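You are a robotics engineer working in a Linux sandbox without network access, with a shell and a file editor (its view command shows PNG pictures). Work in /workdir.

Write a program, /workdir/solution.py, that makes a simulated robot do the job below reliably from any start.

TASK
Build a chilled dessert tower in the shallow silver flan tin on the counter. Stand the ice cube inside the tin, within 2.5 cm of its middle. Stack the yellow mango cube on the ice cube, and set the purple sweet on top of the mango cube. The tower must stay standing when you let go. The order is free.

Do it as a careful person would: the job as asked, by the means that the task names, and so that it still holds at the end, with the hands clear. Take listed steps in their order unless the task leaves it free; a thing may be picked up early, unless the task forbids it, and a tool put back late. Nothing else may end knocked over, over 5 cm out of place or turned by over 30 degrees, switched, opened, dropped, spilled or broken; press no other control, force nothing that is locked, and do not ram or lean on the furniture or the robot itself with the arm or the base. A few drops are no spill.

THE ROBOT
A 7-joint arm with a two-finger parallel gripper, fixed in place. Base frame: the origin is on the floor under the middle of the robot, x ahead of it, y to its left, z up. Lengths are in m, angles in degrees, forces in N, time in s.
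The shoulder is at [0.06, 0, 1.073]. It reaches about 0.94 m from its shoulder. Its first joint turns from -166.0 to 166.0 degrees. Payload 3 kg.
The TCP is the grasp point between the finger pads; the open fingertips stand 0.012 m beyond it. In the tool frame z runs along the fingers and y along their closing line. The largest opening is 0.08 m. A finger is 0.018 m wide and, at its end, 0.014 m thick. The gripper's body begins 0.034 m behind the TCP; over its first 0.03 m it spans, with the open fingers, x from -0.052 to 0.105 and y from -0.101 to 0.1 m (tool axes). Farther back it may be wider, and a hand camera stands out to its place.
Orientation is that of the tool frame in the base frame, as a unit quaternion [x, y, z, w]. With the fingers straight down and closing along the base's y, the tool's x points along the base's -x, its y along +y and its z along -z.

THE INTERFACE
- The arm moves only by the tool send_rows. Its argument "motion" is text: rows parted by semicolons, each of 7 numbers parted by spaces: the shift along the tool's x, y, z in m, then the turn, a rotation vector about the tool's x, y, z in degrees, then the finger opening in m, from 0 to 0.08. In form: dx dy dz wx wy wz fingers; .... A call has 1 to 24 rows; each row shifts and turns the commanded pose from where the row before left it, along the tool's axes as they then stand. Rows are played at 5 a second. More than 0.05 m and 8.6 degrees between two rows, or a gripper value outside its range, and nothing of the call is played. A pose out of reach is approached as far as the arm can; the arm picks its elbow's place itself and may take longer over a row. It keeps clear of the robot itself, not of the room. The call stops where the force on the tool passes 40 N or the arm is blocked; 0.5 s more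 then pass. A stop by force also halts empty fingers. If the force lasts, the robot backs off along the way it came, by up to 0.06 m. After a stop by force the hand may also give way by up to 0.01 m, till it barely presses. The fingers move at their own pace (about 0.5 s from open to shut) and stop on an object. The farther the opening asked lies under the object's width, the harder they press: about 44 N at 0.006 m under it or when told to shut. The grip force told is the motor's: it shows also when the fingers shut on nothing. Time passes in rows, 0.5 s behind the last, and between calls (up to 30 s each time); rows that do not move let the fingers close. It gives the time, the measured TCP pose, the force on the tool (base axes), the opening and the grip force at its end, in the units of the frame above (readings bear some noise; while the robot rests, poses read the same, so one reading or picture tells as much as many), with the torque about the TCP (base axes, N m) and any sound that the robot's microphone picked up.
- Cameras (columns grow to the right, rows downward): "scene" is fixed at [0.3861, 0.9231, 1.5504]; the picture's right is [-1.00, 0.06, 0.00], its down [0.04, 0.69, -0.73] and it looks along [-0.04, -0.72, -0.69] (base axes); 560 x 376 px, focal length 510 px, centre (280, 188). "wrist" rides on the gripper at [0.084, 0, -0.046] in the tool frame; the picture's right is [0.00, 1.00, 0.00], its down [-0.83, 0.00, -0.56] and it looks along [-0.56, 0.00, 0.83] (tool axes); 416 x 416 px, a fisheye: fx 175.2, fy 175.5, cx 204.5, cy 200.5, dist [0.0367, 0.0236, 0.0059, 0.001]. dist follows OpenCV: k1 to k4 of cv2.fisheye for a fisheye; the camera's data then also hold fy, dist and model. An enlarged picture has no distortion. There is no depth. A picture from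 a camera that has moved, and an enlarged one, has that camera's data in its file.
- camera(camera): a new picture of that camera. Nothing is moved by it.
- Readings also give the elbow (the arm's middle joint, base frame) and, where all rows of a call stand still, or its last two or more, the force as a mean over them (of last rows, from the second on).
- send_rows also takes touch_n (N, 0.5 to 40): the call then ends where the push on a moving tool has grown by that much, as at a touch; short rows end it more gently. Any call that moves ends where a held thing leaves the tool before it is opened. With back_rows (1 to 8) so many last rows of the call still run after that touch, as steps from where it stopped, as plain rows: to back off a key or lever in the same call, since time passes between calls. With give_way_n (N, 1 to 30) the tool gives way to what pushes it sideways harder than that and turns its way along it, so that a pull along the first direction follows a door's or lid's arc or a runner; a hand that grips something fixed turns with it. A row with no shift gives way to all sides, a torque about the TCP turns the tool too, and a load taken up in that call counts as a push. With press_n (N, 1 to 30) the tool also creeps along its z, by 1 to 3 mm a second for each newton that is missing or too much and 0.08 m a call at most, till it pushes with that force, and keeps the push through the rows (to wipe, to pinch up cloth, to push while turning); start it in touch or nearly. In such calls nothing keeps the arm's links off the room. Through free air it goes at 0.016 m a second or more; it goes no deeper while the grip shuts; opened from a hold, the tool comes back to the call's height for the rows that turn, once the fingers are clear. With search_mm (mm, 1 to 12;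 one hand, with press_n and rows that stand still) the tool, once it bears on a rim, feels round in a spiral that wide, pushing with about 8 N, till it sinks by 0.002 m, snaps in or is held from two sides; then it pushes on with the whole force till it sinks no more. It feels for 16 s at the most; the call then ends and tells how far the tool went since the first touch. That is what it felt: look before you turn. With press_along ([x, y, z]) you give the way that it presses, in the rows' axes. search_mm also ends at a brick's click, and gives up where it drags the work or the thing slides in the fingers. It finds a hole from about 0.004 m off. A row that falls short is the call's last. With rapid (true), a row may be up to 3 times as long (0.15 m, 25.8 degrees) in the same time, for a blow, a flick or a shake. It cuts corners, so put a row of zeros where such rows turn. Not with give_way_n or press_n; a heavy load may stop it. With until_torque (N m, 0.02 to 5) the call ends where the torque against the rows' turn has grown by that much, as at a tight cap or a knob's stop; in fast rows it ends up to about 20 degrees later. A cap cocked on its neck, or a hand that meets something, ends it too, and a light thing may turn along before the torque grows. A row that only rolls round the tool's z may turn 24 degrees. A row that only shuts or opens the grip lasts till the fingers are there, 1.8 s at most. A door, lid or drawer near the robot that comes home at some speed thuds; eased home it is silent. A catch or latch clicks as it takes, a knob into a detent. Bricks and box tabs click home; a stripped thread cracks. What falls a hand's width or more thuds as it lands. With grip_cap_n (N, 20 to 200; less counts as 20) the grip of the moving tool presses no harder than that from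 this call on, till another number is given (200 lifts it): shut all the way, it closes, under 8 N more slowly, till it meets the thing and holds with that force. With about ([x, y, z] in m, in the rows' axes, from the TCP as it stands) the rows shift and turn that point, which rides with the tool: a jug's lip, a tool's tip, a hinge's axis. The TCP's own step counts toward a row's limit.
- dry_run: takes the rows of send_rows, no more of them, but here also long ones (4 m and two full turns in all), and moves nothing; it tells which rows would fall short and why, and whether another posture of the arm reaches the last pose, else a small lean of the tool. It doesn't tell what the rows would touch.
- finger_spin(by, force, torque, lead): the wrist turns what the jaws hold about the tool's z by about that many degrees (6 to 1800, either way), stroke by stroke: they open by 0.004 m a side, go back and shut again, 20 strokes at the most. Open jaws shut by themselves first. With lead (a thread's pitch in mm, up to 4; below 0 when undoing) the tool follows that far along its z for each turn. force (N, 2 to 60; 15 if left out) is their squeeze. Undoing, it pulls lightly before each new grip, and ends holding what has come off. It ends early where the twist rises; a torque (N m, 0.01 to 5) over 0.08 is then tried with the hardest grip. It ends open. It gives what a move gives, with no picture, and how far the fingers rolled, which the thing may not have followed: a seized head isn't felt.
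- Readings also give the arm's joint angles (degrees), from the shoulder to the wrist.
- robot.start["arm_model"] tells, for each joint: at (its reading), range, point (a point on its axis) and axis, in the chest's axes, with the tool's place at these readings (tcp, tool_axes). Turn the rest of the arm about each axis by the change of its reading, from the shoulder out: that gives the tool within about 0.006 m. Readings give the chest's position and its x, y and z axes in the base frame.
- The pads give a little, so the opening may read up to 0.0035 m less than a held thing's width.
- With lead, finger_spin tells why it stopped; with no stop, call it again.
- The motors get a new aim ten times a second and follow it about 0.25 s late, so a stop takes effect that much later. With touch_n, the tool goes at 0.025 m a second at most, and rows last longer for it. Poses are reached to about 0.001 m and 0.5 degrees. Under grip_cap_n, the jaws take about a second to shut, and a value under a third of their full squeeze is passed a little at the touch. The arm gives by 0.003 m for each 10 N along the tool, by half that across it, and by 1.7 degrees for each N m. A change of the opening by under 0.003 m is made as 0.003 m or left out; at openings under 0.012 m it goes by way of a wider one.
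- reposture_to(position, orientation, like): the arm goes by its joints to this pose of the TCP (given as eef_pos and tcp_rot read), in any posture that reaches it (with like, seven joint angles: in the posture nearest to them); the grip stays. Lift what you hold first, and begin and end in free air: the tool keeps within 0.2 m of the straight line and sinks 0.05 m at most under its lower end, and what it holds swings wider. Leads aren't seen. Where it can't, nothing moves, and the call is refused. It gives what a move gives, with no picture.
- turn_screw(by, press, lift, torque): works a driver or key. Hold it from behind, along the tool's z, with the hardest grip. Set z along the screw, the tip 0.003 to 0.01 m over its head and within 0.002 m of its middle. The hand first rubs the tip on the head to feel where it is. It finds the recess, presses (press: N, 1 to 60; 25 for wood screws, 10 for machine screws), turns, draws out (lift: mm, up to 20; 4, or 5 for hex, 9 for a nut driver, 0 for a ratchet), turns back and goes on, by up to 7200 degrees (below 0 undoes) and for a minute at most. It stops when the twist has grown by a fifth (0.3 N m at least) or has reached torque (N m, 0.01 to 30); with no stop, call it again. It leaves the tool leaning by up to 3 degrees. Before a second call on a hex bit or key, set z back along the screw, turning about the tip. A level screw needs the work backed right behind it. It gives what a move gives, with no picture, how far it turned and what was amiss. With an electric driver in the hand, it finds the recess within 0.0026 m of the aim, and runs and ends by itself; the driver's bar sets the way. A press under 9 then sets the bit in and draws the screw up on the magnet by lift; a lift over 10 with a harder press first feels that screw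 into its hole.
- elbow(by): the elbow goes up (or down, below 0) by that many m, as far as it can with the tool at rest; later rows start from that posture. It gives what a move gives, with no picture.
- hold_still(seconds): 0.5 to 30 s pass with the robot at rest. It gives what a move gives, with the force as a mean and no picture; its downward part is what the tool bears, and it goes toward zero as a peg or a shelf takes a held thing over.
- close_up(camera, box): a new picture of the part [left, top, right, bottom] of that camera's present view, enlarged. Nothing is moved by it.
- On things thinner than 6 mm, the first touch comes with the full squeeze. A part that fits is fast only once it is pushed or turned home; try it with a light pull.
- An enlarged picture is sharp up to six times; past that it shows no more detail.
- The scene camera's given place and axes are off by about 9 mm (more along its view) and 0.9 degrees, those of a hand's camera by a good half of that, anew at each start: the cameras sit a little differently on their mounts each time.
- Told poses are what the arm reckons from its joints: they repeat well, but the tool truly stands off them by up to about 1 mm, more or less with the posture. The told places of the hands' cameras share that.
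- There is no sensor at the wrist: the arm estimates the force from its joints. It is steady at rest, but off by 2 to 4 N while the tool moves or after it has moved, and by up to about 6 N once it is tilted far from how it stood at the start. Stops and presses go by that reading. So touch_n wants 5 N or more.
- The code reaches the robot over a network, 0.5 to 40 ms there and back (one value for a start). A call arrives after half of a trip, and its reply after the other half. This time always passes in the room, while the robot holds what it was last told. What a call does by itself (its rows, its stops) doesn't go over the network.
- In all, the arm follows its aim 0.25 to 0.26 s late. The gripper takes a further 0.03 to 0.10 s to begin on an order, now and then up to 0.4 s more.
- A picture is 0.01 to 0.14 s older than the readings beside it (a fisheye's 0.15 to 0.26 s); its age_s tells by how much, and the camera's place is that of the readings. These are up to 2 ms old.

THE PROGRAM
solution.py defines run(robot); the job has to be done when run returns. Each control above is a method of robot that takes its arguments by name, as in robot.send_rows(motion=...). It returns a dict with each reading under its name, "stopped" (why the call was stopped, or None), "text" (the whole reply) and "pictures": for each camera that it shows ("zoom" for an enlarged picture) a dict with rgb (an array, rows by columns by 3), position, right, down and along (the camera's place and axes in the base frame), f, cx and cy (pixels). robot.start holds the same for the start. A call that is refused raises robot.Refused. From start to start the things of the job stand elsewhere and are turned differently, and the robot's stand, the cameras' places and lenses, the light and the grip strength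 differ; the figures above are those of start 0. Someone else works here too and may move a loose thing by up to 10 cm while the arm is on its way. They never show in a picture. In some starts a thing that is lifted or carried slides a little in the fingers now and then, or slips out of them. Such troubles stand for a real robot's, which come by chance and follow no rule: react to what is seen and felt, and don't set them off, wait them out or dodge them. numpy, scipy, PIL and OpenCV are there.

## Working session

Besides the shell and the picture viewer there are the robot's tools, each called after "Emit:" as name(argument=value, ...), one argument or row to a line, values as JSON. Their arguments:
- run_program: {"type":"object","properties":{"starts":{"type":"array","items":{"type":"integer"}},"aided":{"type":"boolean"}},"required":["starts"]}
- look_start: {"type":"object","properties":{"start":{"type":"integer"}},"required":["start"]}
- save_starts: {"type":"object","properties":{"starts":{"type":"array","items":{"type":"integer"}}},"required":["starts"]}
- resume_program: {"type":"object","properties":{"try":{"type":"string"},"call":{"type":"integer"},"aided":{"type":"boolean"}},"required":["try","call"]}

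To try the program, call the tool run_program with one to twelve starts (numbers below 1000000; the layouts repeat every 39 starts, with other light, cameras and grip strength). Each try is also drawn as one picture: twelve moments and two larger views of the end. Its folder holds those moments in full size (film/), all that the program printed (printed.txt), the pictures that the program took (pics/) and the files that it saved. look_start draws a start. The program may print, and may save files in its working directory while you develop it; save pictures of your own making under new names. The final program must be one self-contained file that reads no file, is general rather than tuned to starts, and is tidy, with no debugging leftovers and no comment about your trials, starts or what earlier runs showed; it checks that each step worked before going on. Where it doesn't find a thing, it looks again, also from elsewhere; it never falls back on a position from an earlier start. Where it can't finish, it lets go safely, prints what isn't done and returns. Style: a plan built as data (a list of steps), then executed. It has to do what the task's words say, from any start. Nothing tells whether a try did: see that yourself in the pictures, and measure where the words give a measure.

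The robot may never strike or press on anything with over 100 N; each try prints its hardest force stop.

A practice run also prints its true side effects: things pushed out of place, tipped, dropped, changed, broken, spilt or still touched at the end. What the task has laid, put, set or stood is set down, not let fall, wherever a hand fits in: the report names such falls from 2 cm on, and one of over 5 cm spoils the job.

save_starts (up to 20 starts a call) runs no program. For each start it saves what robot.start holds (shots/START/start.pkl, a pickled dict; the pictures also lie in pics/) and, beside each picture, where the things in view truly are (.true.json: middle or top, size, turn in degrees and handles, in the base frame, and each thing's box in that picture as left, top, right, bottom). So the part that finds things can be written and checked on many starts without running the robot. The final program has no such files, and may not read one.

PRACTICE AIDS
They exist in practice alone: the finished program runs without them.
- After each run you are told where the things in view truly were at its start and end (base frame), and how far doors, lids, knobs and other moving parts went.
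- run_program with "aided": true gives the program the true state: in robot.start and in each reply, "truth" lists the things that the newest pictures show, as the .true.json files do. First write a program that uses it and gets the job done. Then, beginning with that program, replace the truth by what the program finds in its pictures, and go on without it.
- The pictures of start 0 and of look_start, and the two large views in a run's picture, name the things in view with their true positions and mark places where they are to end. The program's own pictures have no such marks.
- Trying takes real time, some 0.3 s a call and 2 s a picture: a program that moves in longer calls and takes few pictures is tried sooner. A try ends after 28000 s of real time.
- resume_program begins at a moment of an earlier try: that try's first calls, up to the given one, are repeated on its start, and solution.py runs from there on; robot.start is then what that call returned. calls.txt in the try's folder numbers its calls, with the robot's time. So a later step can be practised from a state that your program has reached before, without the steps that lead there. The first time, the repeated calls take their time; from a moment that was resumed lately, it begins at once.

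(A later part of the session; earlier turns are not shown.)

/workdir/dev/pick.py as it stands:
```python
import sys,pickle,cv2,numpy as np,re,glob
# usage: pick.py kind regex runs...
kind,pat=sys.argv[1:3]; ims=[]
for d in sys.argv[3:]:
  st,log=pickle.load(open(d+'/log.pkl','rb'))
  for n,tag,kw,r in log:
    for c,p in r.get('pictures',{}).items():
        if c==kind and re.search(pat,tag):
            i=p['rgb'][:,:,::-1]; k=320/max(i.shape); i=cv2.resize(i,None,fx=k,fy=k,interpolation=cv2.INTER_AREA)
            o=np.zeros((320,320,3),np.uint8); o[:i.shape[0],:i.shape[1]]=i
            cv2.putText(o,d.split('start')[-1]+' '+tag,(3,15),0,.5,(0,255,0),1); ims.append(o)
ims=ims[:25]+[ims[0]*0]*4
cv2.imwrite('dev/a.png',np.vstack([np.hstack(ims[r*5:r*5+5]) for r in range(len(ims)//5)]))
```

View /workdir/dev/a.png

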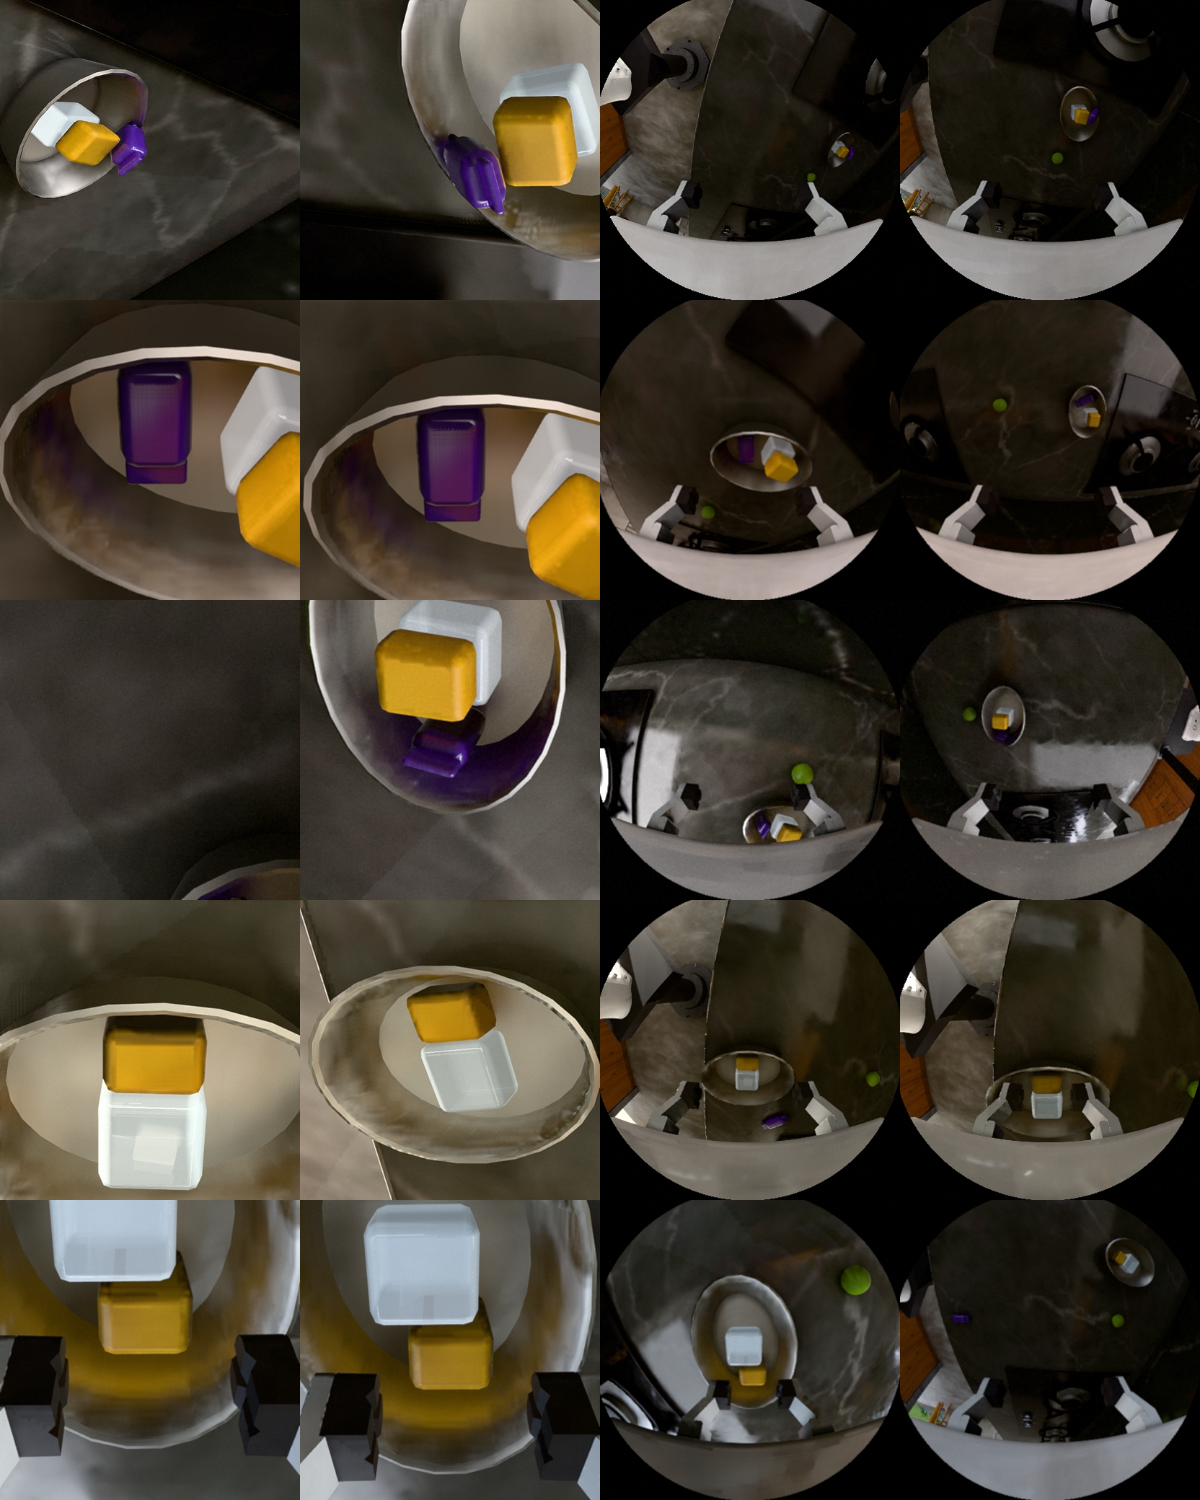

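Emit:
run_program(
  starts=[1000,1001,1002,1003,1004,1005,1006,1007,1008,1009,1010,1011],
)

```text
start 1000: the program ran to its end; ended at 120 s after 100 calls; force stops 0; side effects: none; picture: runs/021_start1000/film.png
truly, at the start (base frame, m): ice cube middle [0.645, 0.453, 0.913], turned -125.0 degrees; llanera top [0.561, 0.625, 0.904], turned -90.0 degrees; frozen mango chunk middle [0.704, 0.392, 0.91], turned 131.0 degrees; milk sweet middle [0.574, 0.338, 0.906], turned -155.0 degrees
truly, at the end (base frame, m): ice cube middle [0.562, 0.625, 0.917], turned -88.0 degrees; llanera top [0.561, 0.625, 0.904], turned -90.0 degrees; frozen mango chunk middle [0.562, 0.625, 0.94], turned 92.0 degrees; milk sweet middle [0.561, 0.626, 0.956], turned -179.0 degrees; flan mould middle [0.561, 0.625, 0.918], turned -90.0 degrees; calamansi middle [0.701, 0.515, 0.913], turned -135.0 degrees
truly, parts that move: far hob left knob turns from 0 (shut) to 160 (open) degrees: 0 at the start, 0 to 0 on the way, 0 at the end; middle hob right knob turns from 0 (shut) to 160 (open) degrees: 0 at the start, 0 to 0 on the way, 0 at the end
Done: the tower stands in the tin.
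t 120.2 calls 100

start 1001: the program ran to its end; ended at 112 s after 95 calls; force stops 0; side effects: none; picture: runs/021_start1001/film.png
truly, at the start (base frame, m): ice cube middle [0.604, 0.405, 0.913], turned 17.0 degrees; llanera top [0.472, 0.52, 0.904], turned -59.0 degrees; frozen mango chunk middle [0.706, 0.404, 0.91], turned -144.0 degrees; milk sweet middle [0.467, 0.278, 0.906], turned -144.0 degrees
truly, at the end (base frame, m): ice cube middle [0.473, 0.52, 0.917], turned -59.0 degrees; llanera top [0.472, 0.52, 0.904], turned -59.0 degrees; frozen mango chunk middle [0.472, 0.519, 0.94], turned -149.0 degrees; milk sweet middle [0.472, 0.519, 0.956], turned -149.0 degrees; flan mould middle [0.472, 0.52, 0.918], turned -59.0 degrees; calamansi middle [0.672, 0.53, 0.913], turned -135.0 degrees
Done: the tower stands in the tin.
t 111.9 calls 95

start 1002: the program ran to its end; ended at 149 s after 126 calls; force stops 0; side effects: none; picture: runs/021_start1002/film.png
truly, at the start (base frame, m): ice cube middle [0.267, 0.384, 0.913], turned 177.0 degrees; llanera top [0.484, 0.247, 0.904], turned 40.0 degrees; frozen mango chunk middle [0.701, 0.378, 0.91], turned 56.0 degrees; milk sweet middle [0.53, 0.151, 0.906], turned -113.0 degrees; flan mould middle [0.484, 0.247, 0.918], turned 40.0 degrees
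truly, at the end (base frame, m): ice cube middle [0.484, 0.247, 0.917], turned 130.0 degrees; llanera top [0.484, 0.247, 0.904], turned 40.0 degrees; frozen mango chunk middle [0.484, 0.247, 0.94], turned 39.0 degrees; milk sweet middle [0.483, 0.247, 0.956], turned -51.0 degrees; flan mould middle [0.484, 0.247, 0.918], turned 40.0 degrees; calamansi middle [0.648, 0.427, 0.913], turned -135.0 degrees
truly, parts that move: far hob left knob turns from 0 (shut) to 160 (open) degrees: 0 at the start, 0 to 0 on the way, 0 at the end; far hob right knob turns from 0 (shut) to 160 (open) degrees: 0 at the start, 0 to 0 on the way, 0 at the end
Trouble: the ice is no longer in view.
Done: the tower stands in the tin.
t 148.3 calls 126

start 1003: the program ran to its end; ended at 116 s after 96 calls; force stops 0; side effects: none; picture: runs/021_start1003/film.png
truly, at the start (base frame, m): ice cube middle [0.373, 0.443, 0.913], turned 171.0 degrees; llanera top [0.709, 0.494, 0.904], turned 100.0 degrees; frozen mango chunk middle [0.651, 0.61, 0.91], turned -180.0 degrees; milk sweet middle [0.44, 0.485, 0.906], turned -126.0 degrees; middle hob right knob middle [0.154, 0.793, 0.917], turned to 0.0 degrees (shut 0.0, open 160.0)
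truly, at the end (base frame, m): ice cube middle [0.709, 0.494, 0.917], turned -169.0 degrees; llanera top [0.709, 0.494, 0.904], turned 100.0 degrees; frozen mango chunk middle [0.708, 0.494, 0.94], turned -169.0 degrees; milk sweet middle [0.709, 0.494, 0.956], turned -170.0 degrees; flan mould middle [0.709, 0.494, 0.918], turned 100.0 degrees; calamansi middle [0.607, 0.539, 0.913], turned -135.0 degrees
truly, parts that move: middle hob right knob turns from 0 (shut) to 160 (open) degrees: 0 at the start, 0 to 0 on the way, 0 at the end
Done: the tower stands in the tin.
t 115.6 calls 96

start 1004: the program ran to its end; ended at 113 s after 92 calls; force stops 0; side effects: none; picture: runs/021_start1004/film.png
truly, at the start (base frame, m): ice cube middle [0.023, 0.566, 0.913], turned -66.0 degrees; llanera top [0.132, 0.602, 0.904], turned 170.0 degrees; frozen mango chunk middle [0.303, 0.733, 0.91], turned -169.0 degrees; milk sweet middle [0.248, 0.648, 0.906], turned -176.0 degrees
truly, at the end (base frame, m): ice cube middle [0.132, 0.604, 0.917], turned -9.0 degrees; llanera top [0.132, 0.602, 0.904], turned 170.0 degrees; frozen mango chunk middle [0.131, 0.604, 0.94], turned 172.0 degrees; milk sweet middle [0.131, 0.604, 0.956], turned 172.0 degrees; flan mould middle [0.132, 0.602, 0.918], turned 170.0 degrees; calamansi middle [0.198, 0.76, 0.913], turned -90.0 degrees
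Done: the tower stands in the tin.
t 112.8 calls 92

start 1005: the program ran to its end; ended at 115 s after 96 calls; force stops 0; side effects: none; picture: runs/021_start1005/film.png
truly, at the start (base frame, m): ice cube middle [0.355, 0.45, 0.913], turned -13.0 degrees; llanera top [0.408, 0.216, 0.904], turned -100.0 degrees; frozen mango chunk middle [0.489, 0.368, 0.91], turned -27.0 degrees; milk sweet middle [0.67, 0.312, 0.906], turned 138.0 degrees; flan mould middle [0.408, 0.216, 0.918], turned -100.0 degrees; calamansi middle [0.612, 0.4, 0.913], turned -135.0 degrees
truly, at the end (base frame, m): ice cube middle [0.409, 0.216, 0.917], turned -11.0 degrees; llanera top [0.408, 0.216, 0.904], turned -100.0 degrees; frozen mango chunk middle [0.41, 0.216, 0.94], turned -11.0 degrees; milk sweet middle [0.411, 0.216, 0.956], turned 169.0 degrees; flan mould middle [0.408, 0.216, 0.918], turned -100.0 degrees; calamansi middle [0.612, 0.4, 0.913], turned -135.0 degrees
truly, parts that move: middle hob right knob turns from 0 (shut) to 160 (open) degrees: 0 at the start, 0 to 0 on the way, 0 at the end
Done: the tower stands in the tin.
t 114.5 calls 96

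start 1006: the program ran to its end; ended at 134 s after 107 calls; force stops 0; side effects: none; picture: runs/021_start1006/film.png
truly, at the start (base frame, m): ice cube middle [0.487, 0.411, 0.913], turned 20.0 degrees; llanera top [0.369, 0.447, 0.904], turned -41.0 degrees; frozen mango chunk middle [0.788, 0.447, 0.91], turned -171.0 degrees; milk sweet middle [0.679, 0.308, 0.906], turned 105.0 degrees; flan mould middle [0.369, 0.447, 0.918], turned -41.0 degrees; calamansi middle [0.6, 0.617, 0.913], turned -135.0 degrees
truly, at the end (base frame, m): ice cube middle [0.369, 0.447, 0.917], turned 49.0 degrees; llanera top [0.369, 0.447, 0.904], turned -41.0 degrees; frozen mango chunk middle [0.368, 0.447, 0.94], turned -131.0 degrees; milk sweet middle [0.369, 0.448, 0.956], turned 139.0 degrees; flan mould middle [0.369, 0.447, 0.918], turned -41.0 degrees; calamansi middle [0.6, 0.617, 0.913], turned -135.0 degrees
Done: the tower stands in the tin.
t 133.4 calls 107

start 1007: the program ran to its end; ended at 121 s after 95 calls; force stops 0; side effects: none; picture: runs/021_start1007/film.png
truly, at the start (base frame, m): ice cube middle [0.011, 0.475, 0.913], turned 134.0 degrees; llanera top [-0.003, 0.765, 0.904], turned 1.0 degrees; frozen mango chunk middle [0.253, 0.78, 0.91], turned -4.0 degrees; milk sweet middle [0.046, 0.554, 0.906], turned -165.0 degrees; flan mould middle [-0.003, 0.765, 0.918], turned 1.0 degrees
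truly, at the end (base frame, m): ice cube middle [-0.003, 0.764, 0.917], turned 92.0 degrees; llanera top [-0.003, 0.765, 0.904], turned 1.0 degrees; frozen mango chunk middle [-0.004, 0.766, 0.94], turned 1.0 degrees; milk sweet middle [-0.002, 0.766, 0.956], turned -179.0 degrees; flan mould middle [-0.003, 0.765, 0.918], turned 1.0 degrees; calamansi middle [0.117, 0.81, 0.913], turned -90.0 degrees; middle hob right knob middle [-0.401, 0.67, 0.917], turned to 0.0 degrees (shut 0.0, open 160.0)
truly, parts that move: middle hob right knob turns from 0 (shut) to 160 (open) degrees: 0 at the start, 0 to 0 on the way, 0 at the end
Done: the tower stands in the tin.
t 120.3 calls 95

start 1008: the program ran to its end; ended at 114 s after 95 calls; force stops 0; side effects: none; picture: runs/021_start1008/film.png
truly, at the start (base frame, m): ice cube middle [0.31, 0.392, 0.913], turned -38.0 degrees; llanera top [0.416, 0.491, 0.904], turned -3.0 degrees; frozen mango chunk middle [0.709, 0.491, 0.91], turned 34.0 degrees; milk sweet middle [0.551, 0.261, 0.906], turned 26.0 degrees; flan mould middle [0.416, 0.491, 0.918], turned -3.0 degrees
truly, at the end (base frame, m): ice cube middle [0.417, 0.49, 0.917], turned -94.0 degrees; frozen mango chunk middle [0.416, 0.491, 0.94], turned -4.0 degrees; milk sweet middle [0.416, 0.491, 0.956], turned -4.0 degrees; flan mould middle [0.416, 0.491, 0.918], turned -3.0 degrees; calamansi middle [0.516, 0.559, 0.913], turned -135.0 degrees
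truly, parts that move: middle hob right knob turns from 0 (shut) to 160 (open) degrees: 0 at the start, 0 to 0 on the way, 0 at the end
Done: the tower stands in the tin.
t 113.3 calls 95

start 1009: the program ran to its end; ended at 115 s after 91 calls; force stops 0; side effects: none; picture: runs/021_start1009/film.png
truly, at the start (base frame, m): ice cube middle [0.537, 0.216, 0.913], turned -124.0 degrees; llanera top [0.432, 0.411, 0.904], turned -89.0 degrees; frozen mango chunk middle [0.682, 0.377, 0.91], turned -24.0 degrees; milk sweet middle [0.518, 0.153, 0.906], turned 39.0 degrees; flan mould middle [0.432, 0.411, 0.918], turned -89.0 degrees
truly, at the end (base frame, m): ice cube middle [0.433, 0.411, 0.917], turned -87.0 degrees; llanera top [0.432, 0.411, 0.904], turned -89.0 degrees; frozen mango chunk middle [0.433, 0.412, 0.94], turned 3.0 degrees; milk sweet middle [0.432, 0.413, 0.956], turned 3.0 degrees; flan mould middle [0.432, 0.411, 0.918], turned -89.0 degrees; calamansi middle [0.731, 0.448, 0.913], turned -135.0 degrees
truly, parts that move: middle hob right knob turns from 0 (shut) to 160 (open) degrees: 0 at the start, 0 to 0 on the way, 0 at the end
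Done: the tower stands in the tin.
t 114.5 calls 91

start 1010: the program ran to its end; ended at 116 s after 95 calls; force stops 0; side effects: none; picture: runs/021_start1010/film.png
truly, at the start (base frame, m): ice cube middle [0.391, 0.429, 0.913], turned -35.0 degrees; llanera top [0.472, 0.282, 0.904], turned -18.0 degrees; frozen mango chunk middle [0.545, 0.187, 0.91], turned 67.0 degrees; milk sweet middle [0.566, 0.054, 0.906], turned -68.0 degrees; flan mould middle [0.472, 0.282, 0.918], turned -18.0 degrees; calamansi middle [0.604, 0.321, 0.913], turned -135.0 degrees
truly, at the end (base frame, m): ice cube middle [0.474, 0.282, 0.917], turned -109.0 degrees; llanera top [0.472, 0.282, 0.904], turned -18.0 degrees; frozen mango chunk middle [0.474, 0.281, 0.94], turned 71.0 degrees; milk sweet middle [0.475, 0.281, 0.956], turned -109.0 degrees; flan mould middle [0.472, 0.282, 0.918], turned -18.0 degrees; calamansi middle [0.604, 0.321, 0.913], turned -135.0 degrees
truly, parts that move: middle hob right knob turns from 0 (shut) to 160 (open) degrees: 0 at the start, 0 to 0 on the way, 0 at the end; far hob left knob turns from 0 (shut) to 160 (open) degrees: 0 at the start, 0 to 0 on the way, 0 at the end
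Done: the tower stands in the tin.
t 115.3 calls 95

start 1011: the program ran to its end; ended at 111 s after 95 calls; force stops 0; side effects: none; picture: runs/021_start1011/film.png
truly, at the start (base frame, m): ice cube middle [0.45, 0.518, 0.913], turned -137.0 degrees; llanera top [0.572, 0.361, 0.904], turned -148.0 degrees; frozen mango chunk middle [0.53, 0.491, 0.91], turned -171.0 degrees; milk sweet middle [0.542, 0.25, 0.906], turned -20.0 degrees; middle hob right knob middle [0.19, 0.828, 0.917], turned to 0.0 degrees (shut 0.0, open 160.0); flan mould middle [0.572, 0.361, 0.918], turned -148.0 degrees; calamansi middle [0.58, 0.637, 0.913], turned -135.0 degrees
truly, at the end (base frame, m): ice cube middle [0.572, 0.359, 0.917], turned -148.0 degrees; llanera top [0.572, 0.361, 0.904], turned -148.0 degrees; frozen mango chunk middle [0.572, 0.358, 0.94], turned -148.0 degrees; milk sweet middle [0.571, 0.358, 0.956], turned -57.0 degrees; flan mould middle [0.572, 0.361, 0.918], turned -148.0 degrees; calamansi middle [0.58, 0.637, 0.913], turned -135.0 degrees
truly, parts that move: middle hob right knob turns from 0 (shut) to 160 (open) degrees: 0 at the start, 0 to 0 on the way, 0 at the end
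Done: the tower stands in the tin.
t 111.0 calls 95
```

```bash
cd /workdir && sed -n 1,62p runs/021_start1002/dbg.txt | cut -c1-160; for d in runs/021_start*; do echo $d $(grep -A3 ' set_down' $d/dbg.txt | grep 'feel True' | sed 's/.*feel True \[\([^]]*\)\].*/\1/' | awk '{print $3-9}') $(grep -c FAILED $d/dbg.txt) $(grep -c 'approach' $d/dbg.txt) $(grep -c ' look' $d/dbg.txt); done; python dev/pick.py zoom 'survey|approach ice' runs/021_start1002
```

```text
   0.0 #0 get_ready 
   2.8 #1 survey 
   2.8 #2   hints {'tin': [0.48, 0.23], 'ice': [0.26, 0.37], 'mango': [0.7, 0.36], 'sweet': [0.52, 0.14]}
  11.2 #6    measure tin [484.7 240.1 918. ] yaw 40 s0.57
  11.2 #7    measure sweet [529.8 144.9 906.5] yaw 67 s0.64
  11.2 #8    measure mango [698.8 368.8 910. ] yaw 56 s0.81
  11.2 #9    measure lime [646.8 416.9 913. ] yaw 21 s0.68
  11.2 #10    measure ice [812.6 251.7 913. ] yaw 78 s0.62
  11.2 #10   look ['ice', 'lime', 'mango', 'sweet', 'tin'] [ 0.   0.9 -4.8] [ 0.01 -0.02 -0.01]
  19.5 #14    measure tin [490.7 244.8 918. ] yaw 40 s0.54
  19.5 #15    measure sweet [536.1 147.9 906.5] yaw 67 s0.71
  19.5 #16    measure mango [707.9 375.8 910. ] yaw 55 s0.78
  19.5 #17    measure lime [655. 425. 913.] yaw 53 s0.66
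  19.5 #18      rej ice [834.6 267.  913. ] yaw 0 s0.33 False
  19.5 #18      rej ice [833.4 266.9 914.2] yaw 0 s0.33 False
  19.5 #18      rej ice [813.8 254.7 915.3] yaw 80 s0.21 False
  19.5 #18    measure FAILED ice [817.7 252.  913. ] yaw 78 s0.62
  19.5 #19      rej ice [873.6   8.9 913. ] yaw 35 s0.30 False
  19.5 #19      rej ice [874.6   8.1 911.8] yaw 33 s0.30 False
  19.5 #19      rej ice [898.3 -12.9 902.5] yaw 6 s0.25 False
  19.5 #19    measure FAILED ice [883.8  -1.4 913. ] yaw 4 s0.42
  19.5 #20      rej ice [852.  267.5 895.5] yaw -1 s0.39 False
  19.5 #20      rej ice [828.1 255.4 915.3] yaw 1 s0.37 False
  19.5 #20      rej ice [815.4 266.8 917.7] yaw -1 s0.33 False
  19.5 #20    measure FAILED ice [823.  266.1 913. ] yaw -6 s0.40
  19.5 #20   look ['lime', 'mango', 'sweet', 'tin'] [ 4.  -2.6 -7.4] [ 0.06  0.02 -0.09]
  25.4 #23    measure tin [484.5 245.6 918. ] yaw 40 s0.61
  25.4 #24    measure sweet [529.1 149.5 906.5] yaw 67 s0.70
  25.4 #25    measure mango [700.9 377.7 910. ] yaw 56 s0.71
  25.4 #26    measure lime [648.3 426.3 913. ] yaw 56 s0.58
  25.4 #27      rej ice [830.6 238.7 899.9] yaw -1 s0.29 False
  25.4 #27      rej ice [820.7 233.9 915.9] yaw 10 s0.23 False
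  25.4 #27      rej ice [822.4 264.2 900.6] yaw 78 s0.03 False
  25.4 #27    measure FAILED ice [817.5 258.7 913. ] yaw 78 s0.62
  25.4 #28      rej ice [381.2 436.9 912. ] yaw 56 s0.31 False
  25.4 #28      rej ice [381.2 437.  912. ] yaw 56 s0.31 False
  25.4 #28      rej ice [381.  437.1 911.8] yaw 56 s0.31 False
  25.4 #28    measure FAILED ice [387.4 434.1 913. ] yaw 51 s0.40
  25.4 #29      rej ice [453.  302.9 864. ] yaw 28 s0.37 True
  25.4 #29      rej ice [485.2 289.1 907.3] yaw 39 s0.30 False
  25.4 #29      rej ice [487.7 287.8 907.3] yaw 16 s0.28 False
  25.4 #29    measure FAILED ice [488.7 286.1 913. ] yaw 17 s0.37
  25.4 #29   look ['lime', 'mango', 'sweet', 'tin'] [ 3.8 -3.3 -7.9] [ 0.   -0.06  0.08]
  25.4 #29 approach ice tin
  31.1 #32      rej ice [818.1 268.6 920. ] yaw 67 s0.23 False
  31.1 #32      rej ice [812.2 266.8 914.2] yaw 67 s0.18 False
  31.1 #32      rej ice [818.8 257.4 919.6] yaw 78 s0.08 False
  31.1 #32    measure FAILED ice [817.8 257.6 913. ] yaw 78 s0.62
  31.1 #33      rej ice [937.3 230.5 905.5] yaw -1 s0.35 False
  31.1 #33      rej ice [935.2 230.1 911.2] yaw -1 s0.31 False
  31.1 #33      rej ice [935.3 230.2 910.6] yaw -1 s0.31 False
  31.1 #33    measure FAILED ice [934.1 230.  913. ] yaw -3 s0.40
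  31.1 #34      rej ice [702.9 138.1 911.5] yaw 45 s0.28 False
  31.1 #34      rej ice [703.4 138.2 911.8] yaw 45 s0.28 False
  31.1 #34      rej ice [703.4 138.2 911.8] yaw 45 s0.28 False
  31.1 #34    measure FAILED ice [705.7 138.9 913. ] yaw 44 s0.38
  31.1 #34   look [] [ 3.8 -3.3 -7.9] [ 0.   -0.06  0.08]
  31.1 #34 withdraw 
  35.6 #36 get_ready 
  41.6 #37 survey 
  41.6 #38   hints {}
  45.4 #41    measure tin [484.2 246.6 918. ] yaw 39 s0.62
runs/021_start1000 -0.2 1.4 1.5 0 3 16
runs/021_start1001 -0.2 0 -0.6 0 3 16
runs/021_start1002 -0.2 -0.3 -0.5 17 4 21
runs/021_start1003 -0.2 -0.1 -0.3 0 3 16
runs/021_start1004 0 1.9 1.2 0 3 16
runs/021_start1005 -0.2 -0.2 -0.6 0 3 16
runs/021_start1006 2.5 2.6 2.1 7 3 17
runs/021_start1007 4.3 -0.7 4.1 0 3 16
runs/021_start1008 -0.3 -0.1 -0.2 2 3 16
runs/021_start1009 -0.1 -0.2 0 2 3 16
runs/021_start1010 -0.1 3.1 -0.1 0 3 16
runs/021_start1011 2.8 -0.4 2.2 0 3 16
```

View /workdir/dev/a.png

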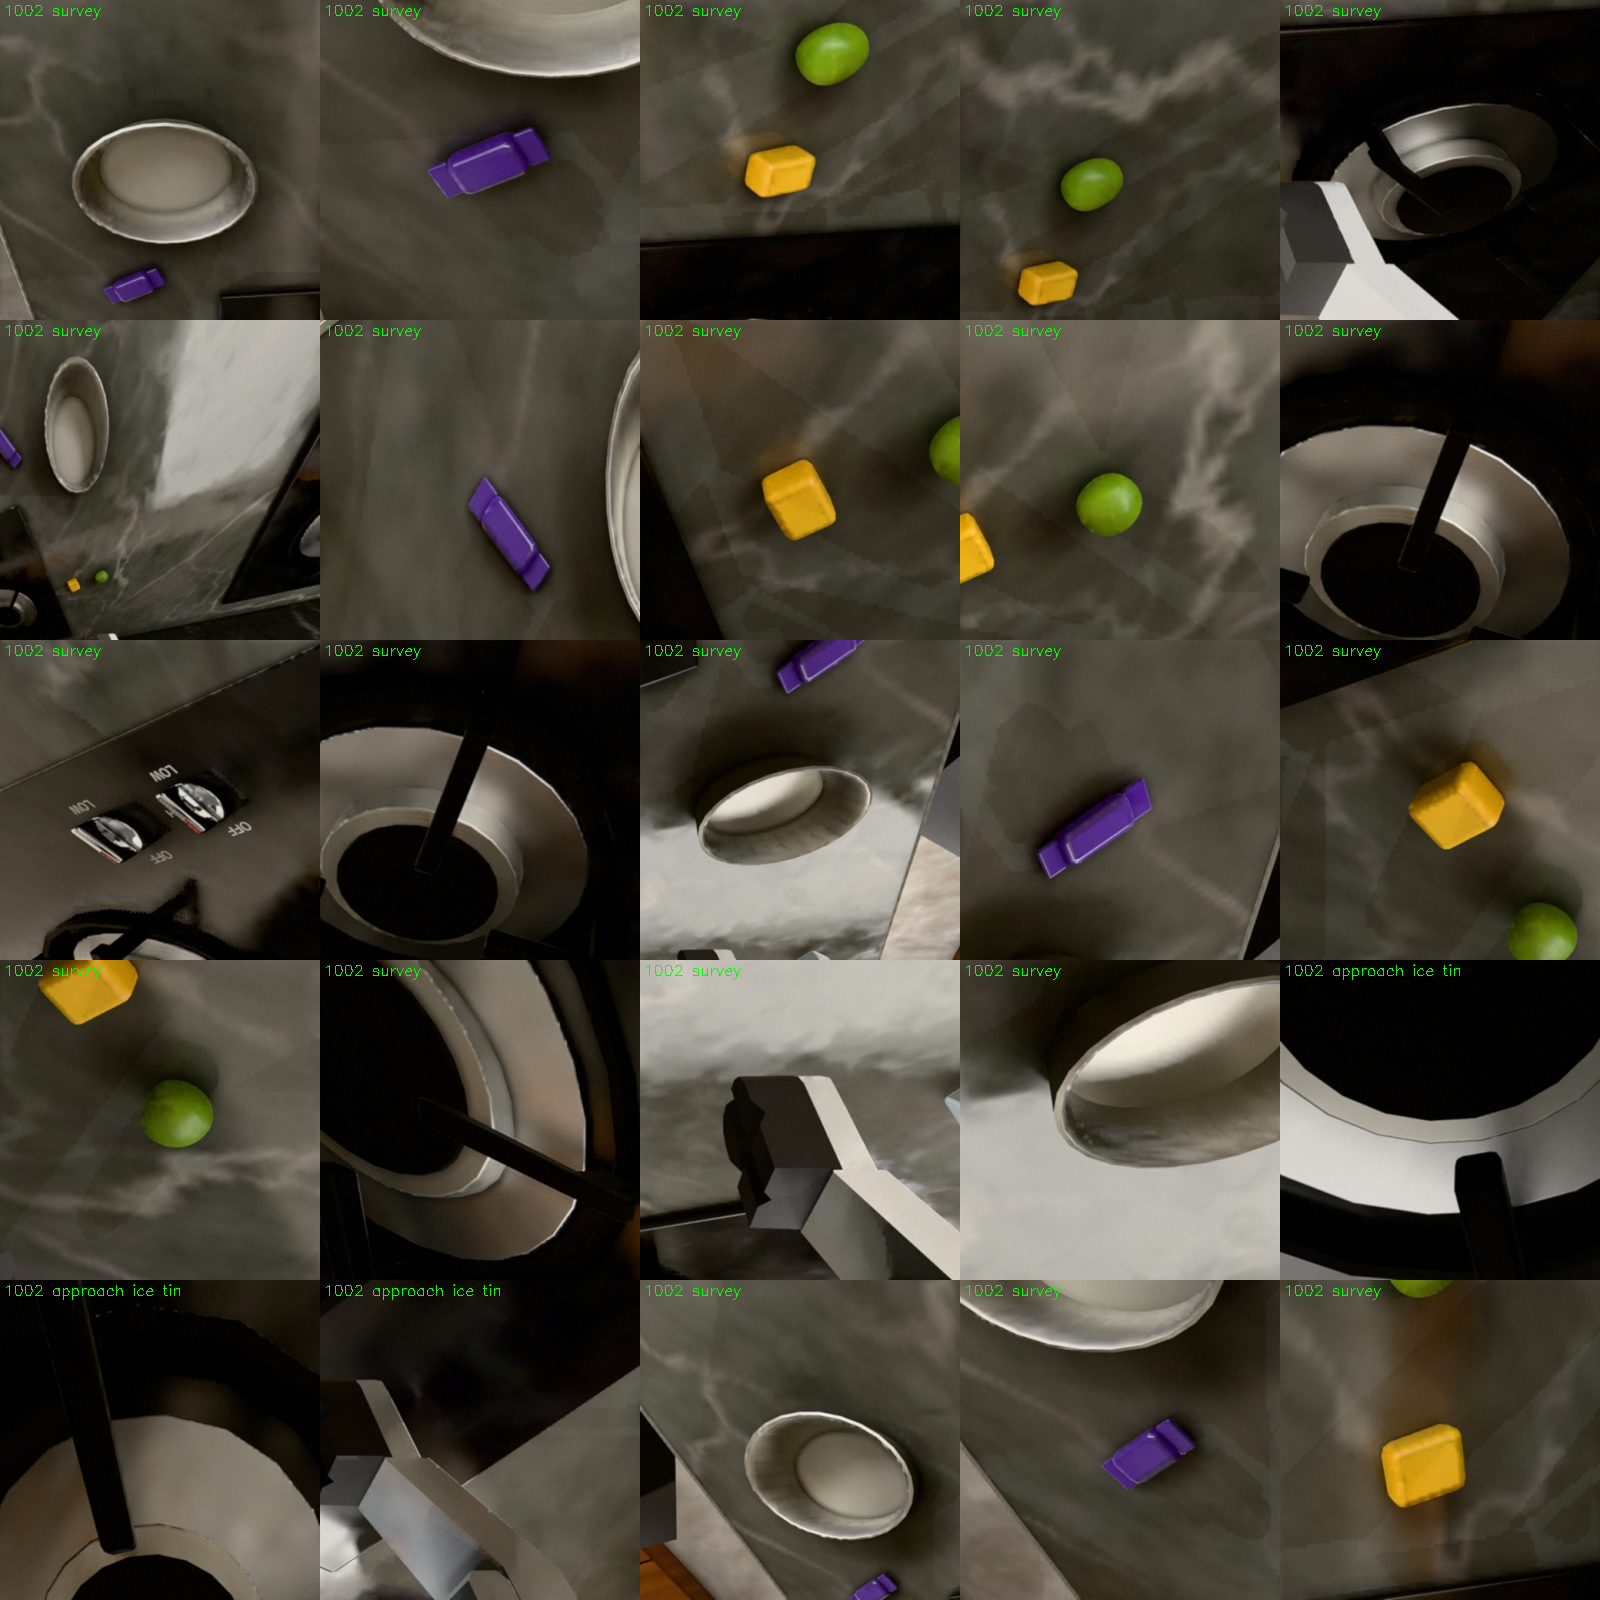

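```bash
cd /workdir && for s in 1006 1008 1009; do echo == $s; grep -E 'hints|FAILED| look|approach' runs/021_start$s/dbg.txt | cut -c1-110 | head -18; done; for s in 10 12 6; do echo == $s; awk '/INJECT/{c++} c>=2' runs/020_start$s/dbg.txt | grep -E 'rej|measure|approach|look' | grep -E 'mango|sweet|approach' | head -24 | cut -c1-140; done
```

```text
== 1006
   1.4 #2   hints {'ice': [0.5, 0.42], 'mango': [0.8, 0.45], 'sweet': [0.69, 0.32]}
  14.0 #6    measure FAILED tin [902.9 299.4 918. ] yaw 2 s0.30
  14.0 #10   look ['ice', 'lime', 'mango', 'sweet'] [ 0.   0.8 -4.2] [ 0.   -0.02 -0.01]
  22.4 #14    measure FAILED tin [436.3 805.5 918. ] yaw 63 s0.32
  22.4 #15    measure FAILED tin [893.2 358.6 918. ] yaw 18 s0.30
  22.4 #16    measure FAILED tin [431.3 562.6 918. ] yaw 23 s0.30
  22.4 #20   look ['ice', 'lime', 'mango', 'sweet'] [-0.6  2.6 -2.9] [-0.2  -0.04 -0.03]
  29.5 #24    measure FAILED tin [446.  782.5 918. ] yaw 26 s0.39
  29.5 #25    measure FAILED tin [505.8 725.5 918. ] yaw 52 s0.32
  29.5 #26    measure FAILED tin [275. 455. 918.] yaw 125 s0.31
  29.5 #30   look ['ice', 'lime', 'mango', 'sweet'] [ 0.1  2.8 -4.1] [-0.32 -0.18 -0.02]
  29.5 #31   hints {}
  40.5 #36   look ['tin'] [ 0.1  2.8 -4. ] [-0.32 -0.18 -0.02] tin [369.2 447.7 918. ] yaw 139 s0.59
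  40.5 #36 approach ice tin
  45.0 #40   look ['ice'] [ 0.2  2.6 -3.6] [-0.31 -0.18 -0.05] ice [487.8 411.4 913. ] yaw 20 s0.91
  46.8 #43   look ['ice'] [ 0.2  2.6 -3.4] [-0.31 -0.18 -0.04] ice [488.1 411.6 913. ] yaw 20 s0.90
  55.8 #49   look ['tin'] [ 0.5  2.9 -3.3] [-0.26 -0.26 -0.02] tin [369.1 447.1 918. ] yaw 139 s0.46
  68.7 #58   look ['ice'] [ 0.5  2.9 -3.3] [-0.26 -0.26 -0.02] ice [369.  447.5 917. ] yaw 49 s0.70
== 1008
   2.0 #2   hints {'tin': [0.42, 0.47], 'ice': [0.31, 0.38], 'mango': [0.72, 0.47], 'sweet': [0.56, 0.24]}
   8.9 #5    measure FAILED tin [851.7 257.8 918. ] yaw 33 s0.39
   8.9 #6    measure FAILED tin [842.7 242.9 918. ] yaw 77 s0.35
   8.9 #11   look ['ice', 'lime', 'mango', 'sweet', 'tin'] [ 0.  -1.   5.7] [0.1  0.02 0.01]
  18.0 #19   look ['ice', 'lime', 'mango', 'sweet', 'tin'] [-4.1 -3.6  5.3] [0.09 0.24 0.18]
  22.8 #26   look ['ice', 'lime', 'mango', 'sweet', 'tin'] [-3.6 -3.5  5.9] [0.12 0.13 0.19]
  22.8 #26 approach ice tin
  28.1 #30   look ['ice'] [-3.5 -3.6  6.2] [0.12 0.09 0.21] ice [310.8 392.2 913. ] yaw 52 s0.92
  29.8 #33   look ['ice'] [-3.5 -3.5  6.2] [0.14 0.11 0.19] ice [310.9 391.9 913. ] yaw 52 s0.93
  39.1 #38   look ['tin'] [-3.6 -3.5  5.8] [0.11 0.12 0.19] tin [415.7 489.9 918. ] yaw 177 s0.44
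  52.6 #47   look ['ice'] [-3.6 -3.5  5.8] [0.11 0.12 0.19] ice [416.8 489.9 917. ] yaw -4 s0.80
  52.6 #47 approach mango ice
  58.8 #51   look ['mango'] [-3.5 -3.5  5.7] [0.12 0.12 0.16] mango [707.7 490.3 910. ] yaw 34 s0.66
  60.2 #54   look ['mango'] [-3.5 -3.3  5.5] [0.13 0.1  0.18] mango [708.4 490.5 910. ] yaw 34 s0.56
  69.9 #60   look ['ice'] [-3.6 -3.4  5.6] [0.12 0.12 0.18] ice [416.8 489.8 917. ] yaw -4 s0.88
  82.5 #69   look ['mango'] [-3.6 -3.4  5.5] [0.11 0.12 0.18] mango [415.6 490.9 940. ] yaw -4 s0.71
  82.5 #69 approach sweet mango
  87.0 #73   look ['sweet'] [-3.5 -3.4  5.5] [0.11 0.11 0.18] sweet [550.7 260.7 906.5] yaw 26 s0.63
== 1009
   2.1 #2   hints {'ice': [0.54, 0.23], 'mango': [0.68, 0.39], 'sweet': [0.52, 0.17]}
  10.8 #5    measure FAILED tin [855.9 100.2 918. ] yaw 38 s0.31
  10.8 #6    measure FAILED tin [814.5 153.  918. ] yaw 53 s0.29
  10.8 #10   look ['ice', 'lime', 'mango', 'sweet'] [-0.  -0.   0.2] [0.01 0.05 0.03]
  18.5 #17   look ['ice', 'lime', 'mango', 'sweet', 'tin'] [-2.2  1.2  1.6] [-0.06  0.01  0.04]
  24.6 #24   look ['ice', 'lime', 'mango', 'sweet', 'tin'] [-1.6  1.7  3.1] [ 0.09 -0.05 -0.15]
  24.6 #24 approach ice tin
  28.4 #27   look ['ice'] [-1.3  1.5  3.5] [ 0.09 -0.12 -0.12] ice [538.  217.5 913. ] yaw 55 s0.77
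  30.1 #30   look ['ice'] [-1.2  1.5  3.3] [ 0.08 -0.14 -0.13] ice [538.2 217.3 913. ] yaw 56 s0.64
  39.5 #35   look ['tin'] [-1.1  1.6  3.2] [ 0.08 -0.16 -0.12] tin [433.  411.5 918. ] yaw 93 s0.49
  52.0 #43   look ['ice'] [-1.1  1.6  3.2] [ 0.08 -0.15 -0.12] ice [433.4 411.5 917. ] yaw 93 s0.81
  52.0 #43 approach mango ice
  55.6 #46   look ['mango'] [-1.3  1.5  3.4] [ 0.08 -0.14 -0.09] mango [682.8 377.8 910. ] yaw 156 s0.76
  57.2 #49   look ['mango'] [-1.4  1.5  3.4] [ 0.07 -0.13 -0.08] mango [682.9 377.9 910. ] yaw 156 s0.74
  66.8 #55   look ['ice'] [-1.4  1.5  3.4] [ 0.07 -0.13 -0.08] ice [433.5 411.6 917. ] yaw 3 s0.80
  79.6 #64   look ['mango'] [-1.4  1.5  3.4] [ 0.07 -0.13 -0.08] mango [432.9 413.2 940. ] yaw -177 s0.75
  79.6 #64 approach sweet mango
  86.2 #68   look ['sweet'] [-1.4  1.4  3.5] [ 0.05 -0.12 -0.1 ] sweet [518.5 153.7 906.5] yaw 39 s0.73
== 10
 116.2 #101      rej mango [346.4 217.  933.7] yaw 134 s0.12 ERR [-65.6 -65.   17.7] True
 116.2 #101      rej mango [344.7 216.4 940. ] yaw 134 s0.09 ERR [-67.3 -65.6  24. ] False
 116.2 #101      rej mango [344.8 219.1 940. ] yaw 44 s0.08 ERR [-67.2 -62.9  24. ] False
 116.2 #101    measure FAILED mango [345.8 219.2 940. ] yaw 49 s0.73 ERR [-66.2 -62.8  24. ]
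 119.8 #108      rej mango [422.6 267.  948.2] yaw 54 s0.17 ERR [ 10.6 -15.   32.2] False
 119.8 #108      rej mango [422.7 267.2 948. ] yaw 54 s0.17 ERR [ 10.7 -14.8  32. ] False
 119.8 #108      rej mango [423.2 267.5 947.3] yaw 54 s0.17 ERR [ 11.2 -14.5  31.3] False
 119.8 #108    measure FAILED mango [430.3 268.9 940. ] yaw 54 s0.73 ERR [ 18.3 -13.1  24. ]
 119.8 #109      rej mango [415.1 290.1 911. ] yaw 144 s0.40 ERR [ 3.1  8.1 -5. ] False
 119.8 #109      rej mango [414.9 289.9 911.3] yaw 144 s0.40 ERR [ 2.9  7.9 -4.7] False
 119.8 #109      rej mango [427.3 294.4 907.9] yaw 52 s0.25 ERR [15.3 12.4 -8.1] False
 119.8 #109    measure FAILED mango [425.1 294.9 910. ] yaw 49 s0.39 ERR [13.1 12.9 -6. ]
 119.8 #110      rej mango [416.9 291.6 907.9] yaw 147 s0.41 ERR [ 4.9  9.6 -8.1] False
 119.8 #110      rej mango [416.6 291.4 908.4] yaw 146 s0.41 ERR [ 4.6  9.4 -7.6] False
 119.8 #110      rej mango [422.1 298.7 904.8] yaw -29 s0.37 ERR [ 10.1  16.7 -11.2] False
 119.8 #110    measure FAILED mango [418.4 295.2 910. ] yaw -28 s0.38 ERR [ 6.4 13.2 -6. ]
 150.4 #126    measure sweet [564.1 241.9 906.5] yaw 85 s0.61 ERR [ 1.1 -0.1  0.5]
 150.4 #127      rej mango [421.5 285.1 941. ] yaw 121 s0.16 ERR [ 9.5  3.1 25. ] True
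 150.4 #127      rej mango [421.5 285.1 941. ] yaw 121 s0.16 ERR [ 9.5  3.1 25. ] True
 150.4 #127      rej mango [431.8 270.5 942.1] yaw 53 s0.02 ERR [ 19.8 -11.5  26.1] False
 150.4 #127    measure FAILED mango [430.3 268.9 940. ] yaw 54 s0.73 ERR [ 18.3 -13.1  24. ]
 150.4 #128      rej mango [403.1 265.  886.7] yaw 138 s0.51 ERR [ -8.9 -17.  -29.3] True
 150.4 #128      rej mango [403.4 265.5 887.9] yaw 138 s0.51 ERR [ -8.6 -16.5 -28.1] True
 150.4 #128    measure mango [410.6 282.2 914. ] yaw 52 s0.48 ERR [-1.4  0.2 -2. ]
== 12
 130.9 #99    measure sweet [444.5 260.6 906.5] yaw 43 s0.60 ERR [-0.5 -1.4  0.5]
 130.9 #100      rej mango [552.5 597.8 967.1] yaw 30 s0.29 ERR [-21.5 -21.2  49.1] True
 130.9 #100      rej mango [566.4 619.4 910.8] yaw 43 s0.23 size (0.028, 0.02, 0.024) ERR [-7.6  0.4 -7.2] False
 130.9 #100      rej mango [566.4 619.4 910.8] yaw 43 s0.23 size (0.028, 0.02, 0.024) ERR [-7.6  0.4 -7.2] False
 130.9 #100      rej mango [548.7 596.2 976.6] yaw 21 s0.23 size (0.024, 0.02, 0.028) ERR [-25.3 -22.8  58.6] True
 130.9 #100      rej mango [565.4 621.4 907.7] yaw 48 s0.19 ERR [ -8.6   2.4 -10.3] False
 130.9 #100      rej mango [566.5 620.7 906. ] yaw 42 s0.18 size (0.024, 0.02, 0.028) ERR [ -7.5   1.7 -12. ] False
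 130.9 #100      rej mango [552.1 611.6 922.7] yaw 22 s0.08 ERR [-21.9  -7.4   4.7] False
 130.9 #100    measure FAILED mango [551.8 617.6 910. ] yaw 22 s0.67 ERR [-22.2  -1.4  -8. ]
 130.9 #101      rej mango [588.9 649.3 863.6] yaw 111 s0.54 ERR [ 14.9  30.3 -54.4] True
 130.9 #101      rej mango [584.8 641.3 877.5] yaw 112 s0.51 ERR [ 10.8  22.3 -40.5] True
 130.9 #101      rej mango [579.3 631.4 895.4] yaw 111 s0.48 size (0.024, 0.02, 0.028) ERR [  5.3  12.4 -22.6] True
 130.9 #101    measure mango [574.8 619.4 916. ] yaw 110 s0.48 size (0.028, 0.02, 0.024) ERR [ 0.8  0.4 -2. ]
 130.9 #103   look ['ice', 'lime', 'mango', 'sweet', 'tin'] [-3.8  5.4  2.2] [-0.24 -0.54  0.4 ]
 130.9 #103 approach mango ice
 142.6 #107      rej mango [551.3 610.5 880.2] yaw 112 s0.61 size (0.028, 0.02, 0.024) ERR [-22.7  -8.5 -37.8] True
 142.6 #107      rej mango [561.7 613.3 898.2] yaw 113 s0.51 size (0.028, 0.02, 0.024) ERR [-12.3  -5.7 -19.8] True
 142.6 #107    measure mango [573.3 618.3 918. ] yaw 112 s0.50 size (0.024, 0.02, 0.028) ERR [-0.7 -0.7  0. ]
 142.6 #107   look ['mango'] [-3.8  5.4  2.1] [-0.25 -0.54  0.4 ] mango [573.3 618.3 918. ] yaw 112 s0.50 size (0.024, 0.02, 0.028) ERR [-0.
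 144.9 #110      rej mango [552.6 610.6 880. ] yaw 113 s0.61 size (0.028, 0.02, 0.024) ERR [-21.4  -8.4 -38. ] True
 144.9 #110    measure mango [573.5 618.5 918. ] yaw 113 s0.50 size (0.024, 0.02, 0.028) ERR [-0.5 -0.5  0. ]
 144.9 #110   look ['mango'] [-3.8  5.4  2.1] [-0.26 -0.54  0.4 ] mango [573.5 618.5 918. ] yaw 113 s0.50 size (0.024, 0.02, 0.028) ERR [-0.
 146.9 #113      rej mango [572.4 617.8 916.4] yaw 113 s0.43 size (0.024, 0.02, 0.028) ERR [-1.6 -1.2 -1.6] False
 146.9 #113      rej mango [572.3 617.9 916.4] yaw 112 s0.42 size (0.024, 0.02, 0.028) ERR [-1.7 -1.1 -1.6] False
== 6
 128.0 #104      rej sweet [411.4 565.7 878.2] yaw 82 s0.13 ERR [ -6.6  17.7 -31.8] True
 128.0 #104      rej sweet [415.  566.9 907.4] yaw 75 s0.13 ERR [-3.  18.9 -2.6] False
 128.0 #104      rej sweet [425.4 550.2 919.4] yaw 79 s0.09 size (0.034, 0.013, 0.02) ERR [7.4 2.2 9.4] False
 128.0 #104      rej sweet [406.8 563.9 900.6] yaw 105 s0.08 size (0.034, 0.013, 0.02) ERR [-11.2  15.9  -9.4] True
 128.0 #104      rej sweet [418.7 570.8 894.2] yaw 45 s0.04 ERR [  0.7  22.8 -15.8] True
 128.0 #104    measure FAILED sweet [419.8 573.  906.5] yaw 47 s0.58 ERR [ 1.8 25.  -3.5]
 128.0 #105      rej sweet [419.9 548.4 889.4] yaw 168 s0.47 ERR [  1.9   0.4 -20.6] True
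 128.0 #105      rej sweet [419.8 548.5 890.9] yaw 168 s0.47 ERR [  1.8   0.5 -19.1] True
 128.0 #105      rej sweet [419.9 548.4 889.4] yaw 168 s0.47 ERR [  1.9   0.4 -20.6] True
 128.0 #105      rej sweet [428.7 546.  934.9] yaw -10 s0.24 size (0.034, 0.013, 0.02) ERR [10.7 -2.  24.9] True
 128.0 #105      rej sweet [429.  545.5 925. ] yaw -9 s0.22 size (0.034, 0.013, 0.02) ERR [11.  -2.5 15. ] False
 128.0 #105    measure FAILED sweet [417.5 548.6 906.5] yaw 169 s0.45 ERR [-0.5  0.6 -3.5]
 128.0 #106      rej sweet [419.9 548.4 890.4] yaw 169 s0.47 ERR [  1.9   0.4 -19.6] True
 128.0 #106      rej sweet [420.  548.4 890.1] yaw 169 s0.47 ERR [  2.    0.4 -19.9] True
 128.0 #106      rej sweet [425.7 547.3 891.3] yaw -12 s0.41 ERR [  7.7  -0.7 -18.7] True
 128.0 #106      rej sweet [419.  548.1 942.4] yaw 168 s0.28 size (0.034, 0.013, 0.02) ERR [ 1.   0.1 32.4] True
 128.0 #106      rej sweet [429.9 549.4 912.8] yaw 165 s0.20 size (0.034, 0.013, 0.02) ERR [11.9  1.4  2.8] False
 128.0 #106    measure FAILED sweet [427.9 546.8 906.5] yaw -12 s0.40 ERR [ 9.9 -1.2 -3.5]
 128.0 #107      rej sweet [419.9 548.4 890.4] yaw 169 s0.47 ERR [  1.9   0.4 -19.6] True
 128.0 #107      rej sweet [419.9 548.4 891.1] yaw 169 s0.47 ERR [  1.9   0.4 -18.9] True
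 128.0 #107      rej sweet [425.7 547.2 891.3] yaw 168 s0.40 ERR [  7.7  -0.8 -18.7] True
 128.0 #107      rej sweet [418.1 548.3 941.6] yaw 168 s0.28 size (0.034, 0.013, 0.02) ERR [ 0.1  0.3 31.6] True
 128.0 #107      rej sweet [417.5 546.5 908.1] yaw 168 s0.19 size (0.034, 0.013, 0.02) ERR [-0.5 -1.5 -1.9] False
 128.0 #107    measure FAILED sweet [428.2 546.7 906.5] yaw 168 s0.40 ERR [10.2 -1.3 -3.5]
```

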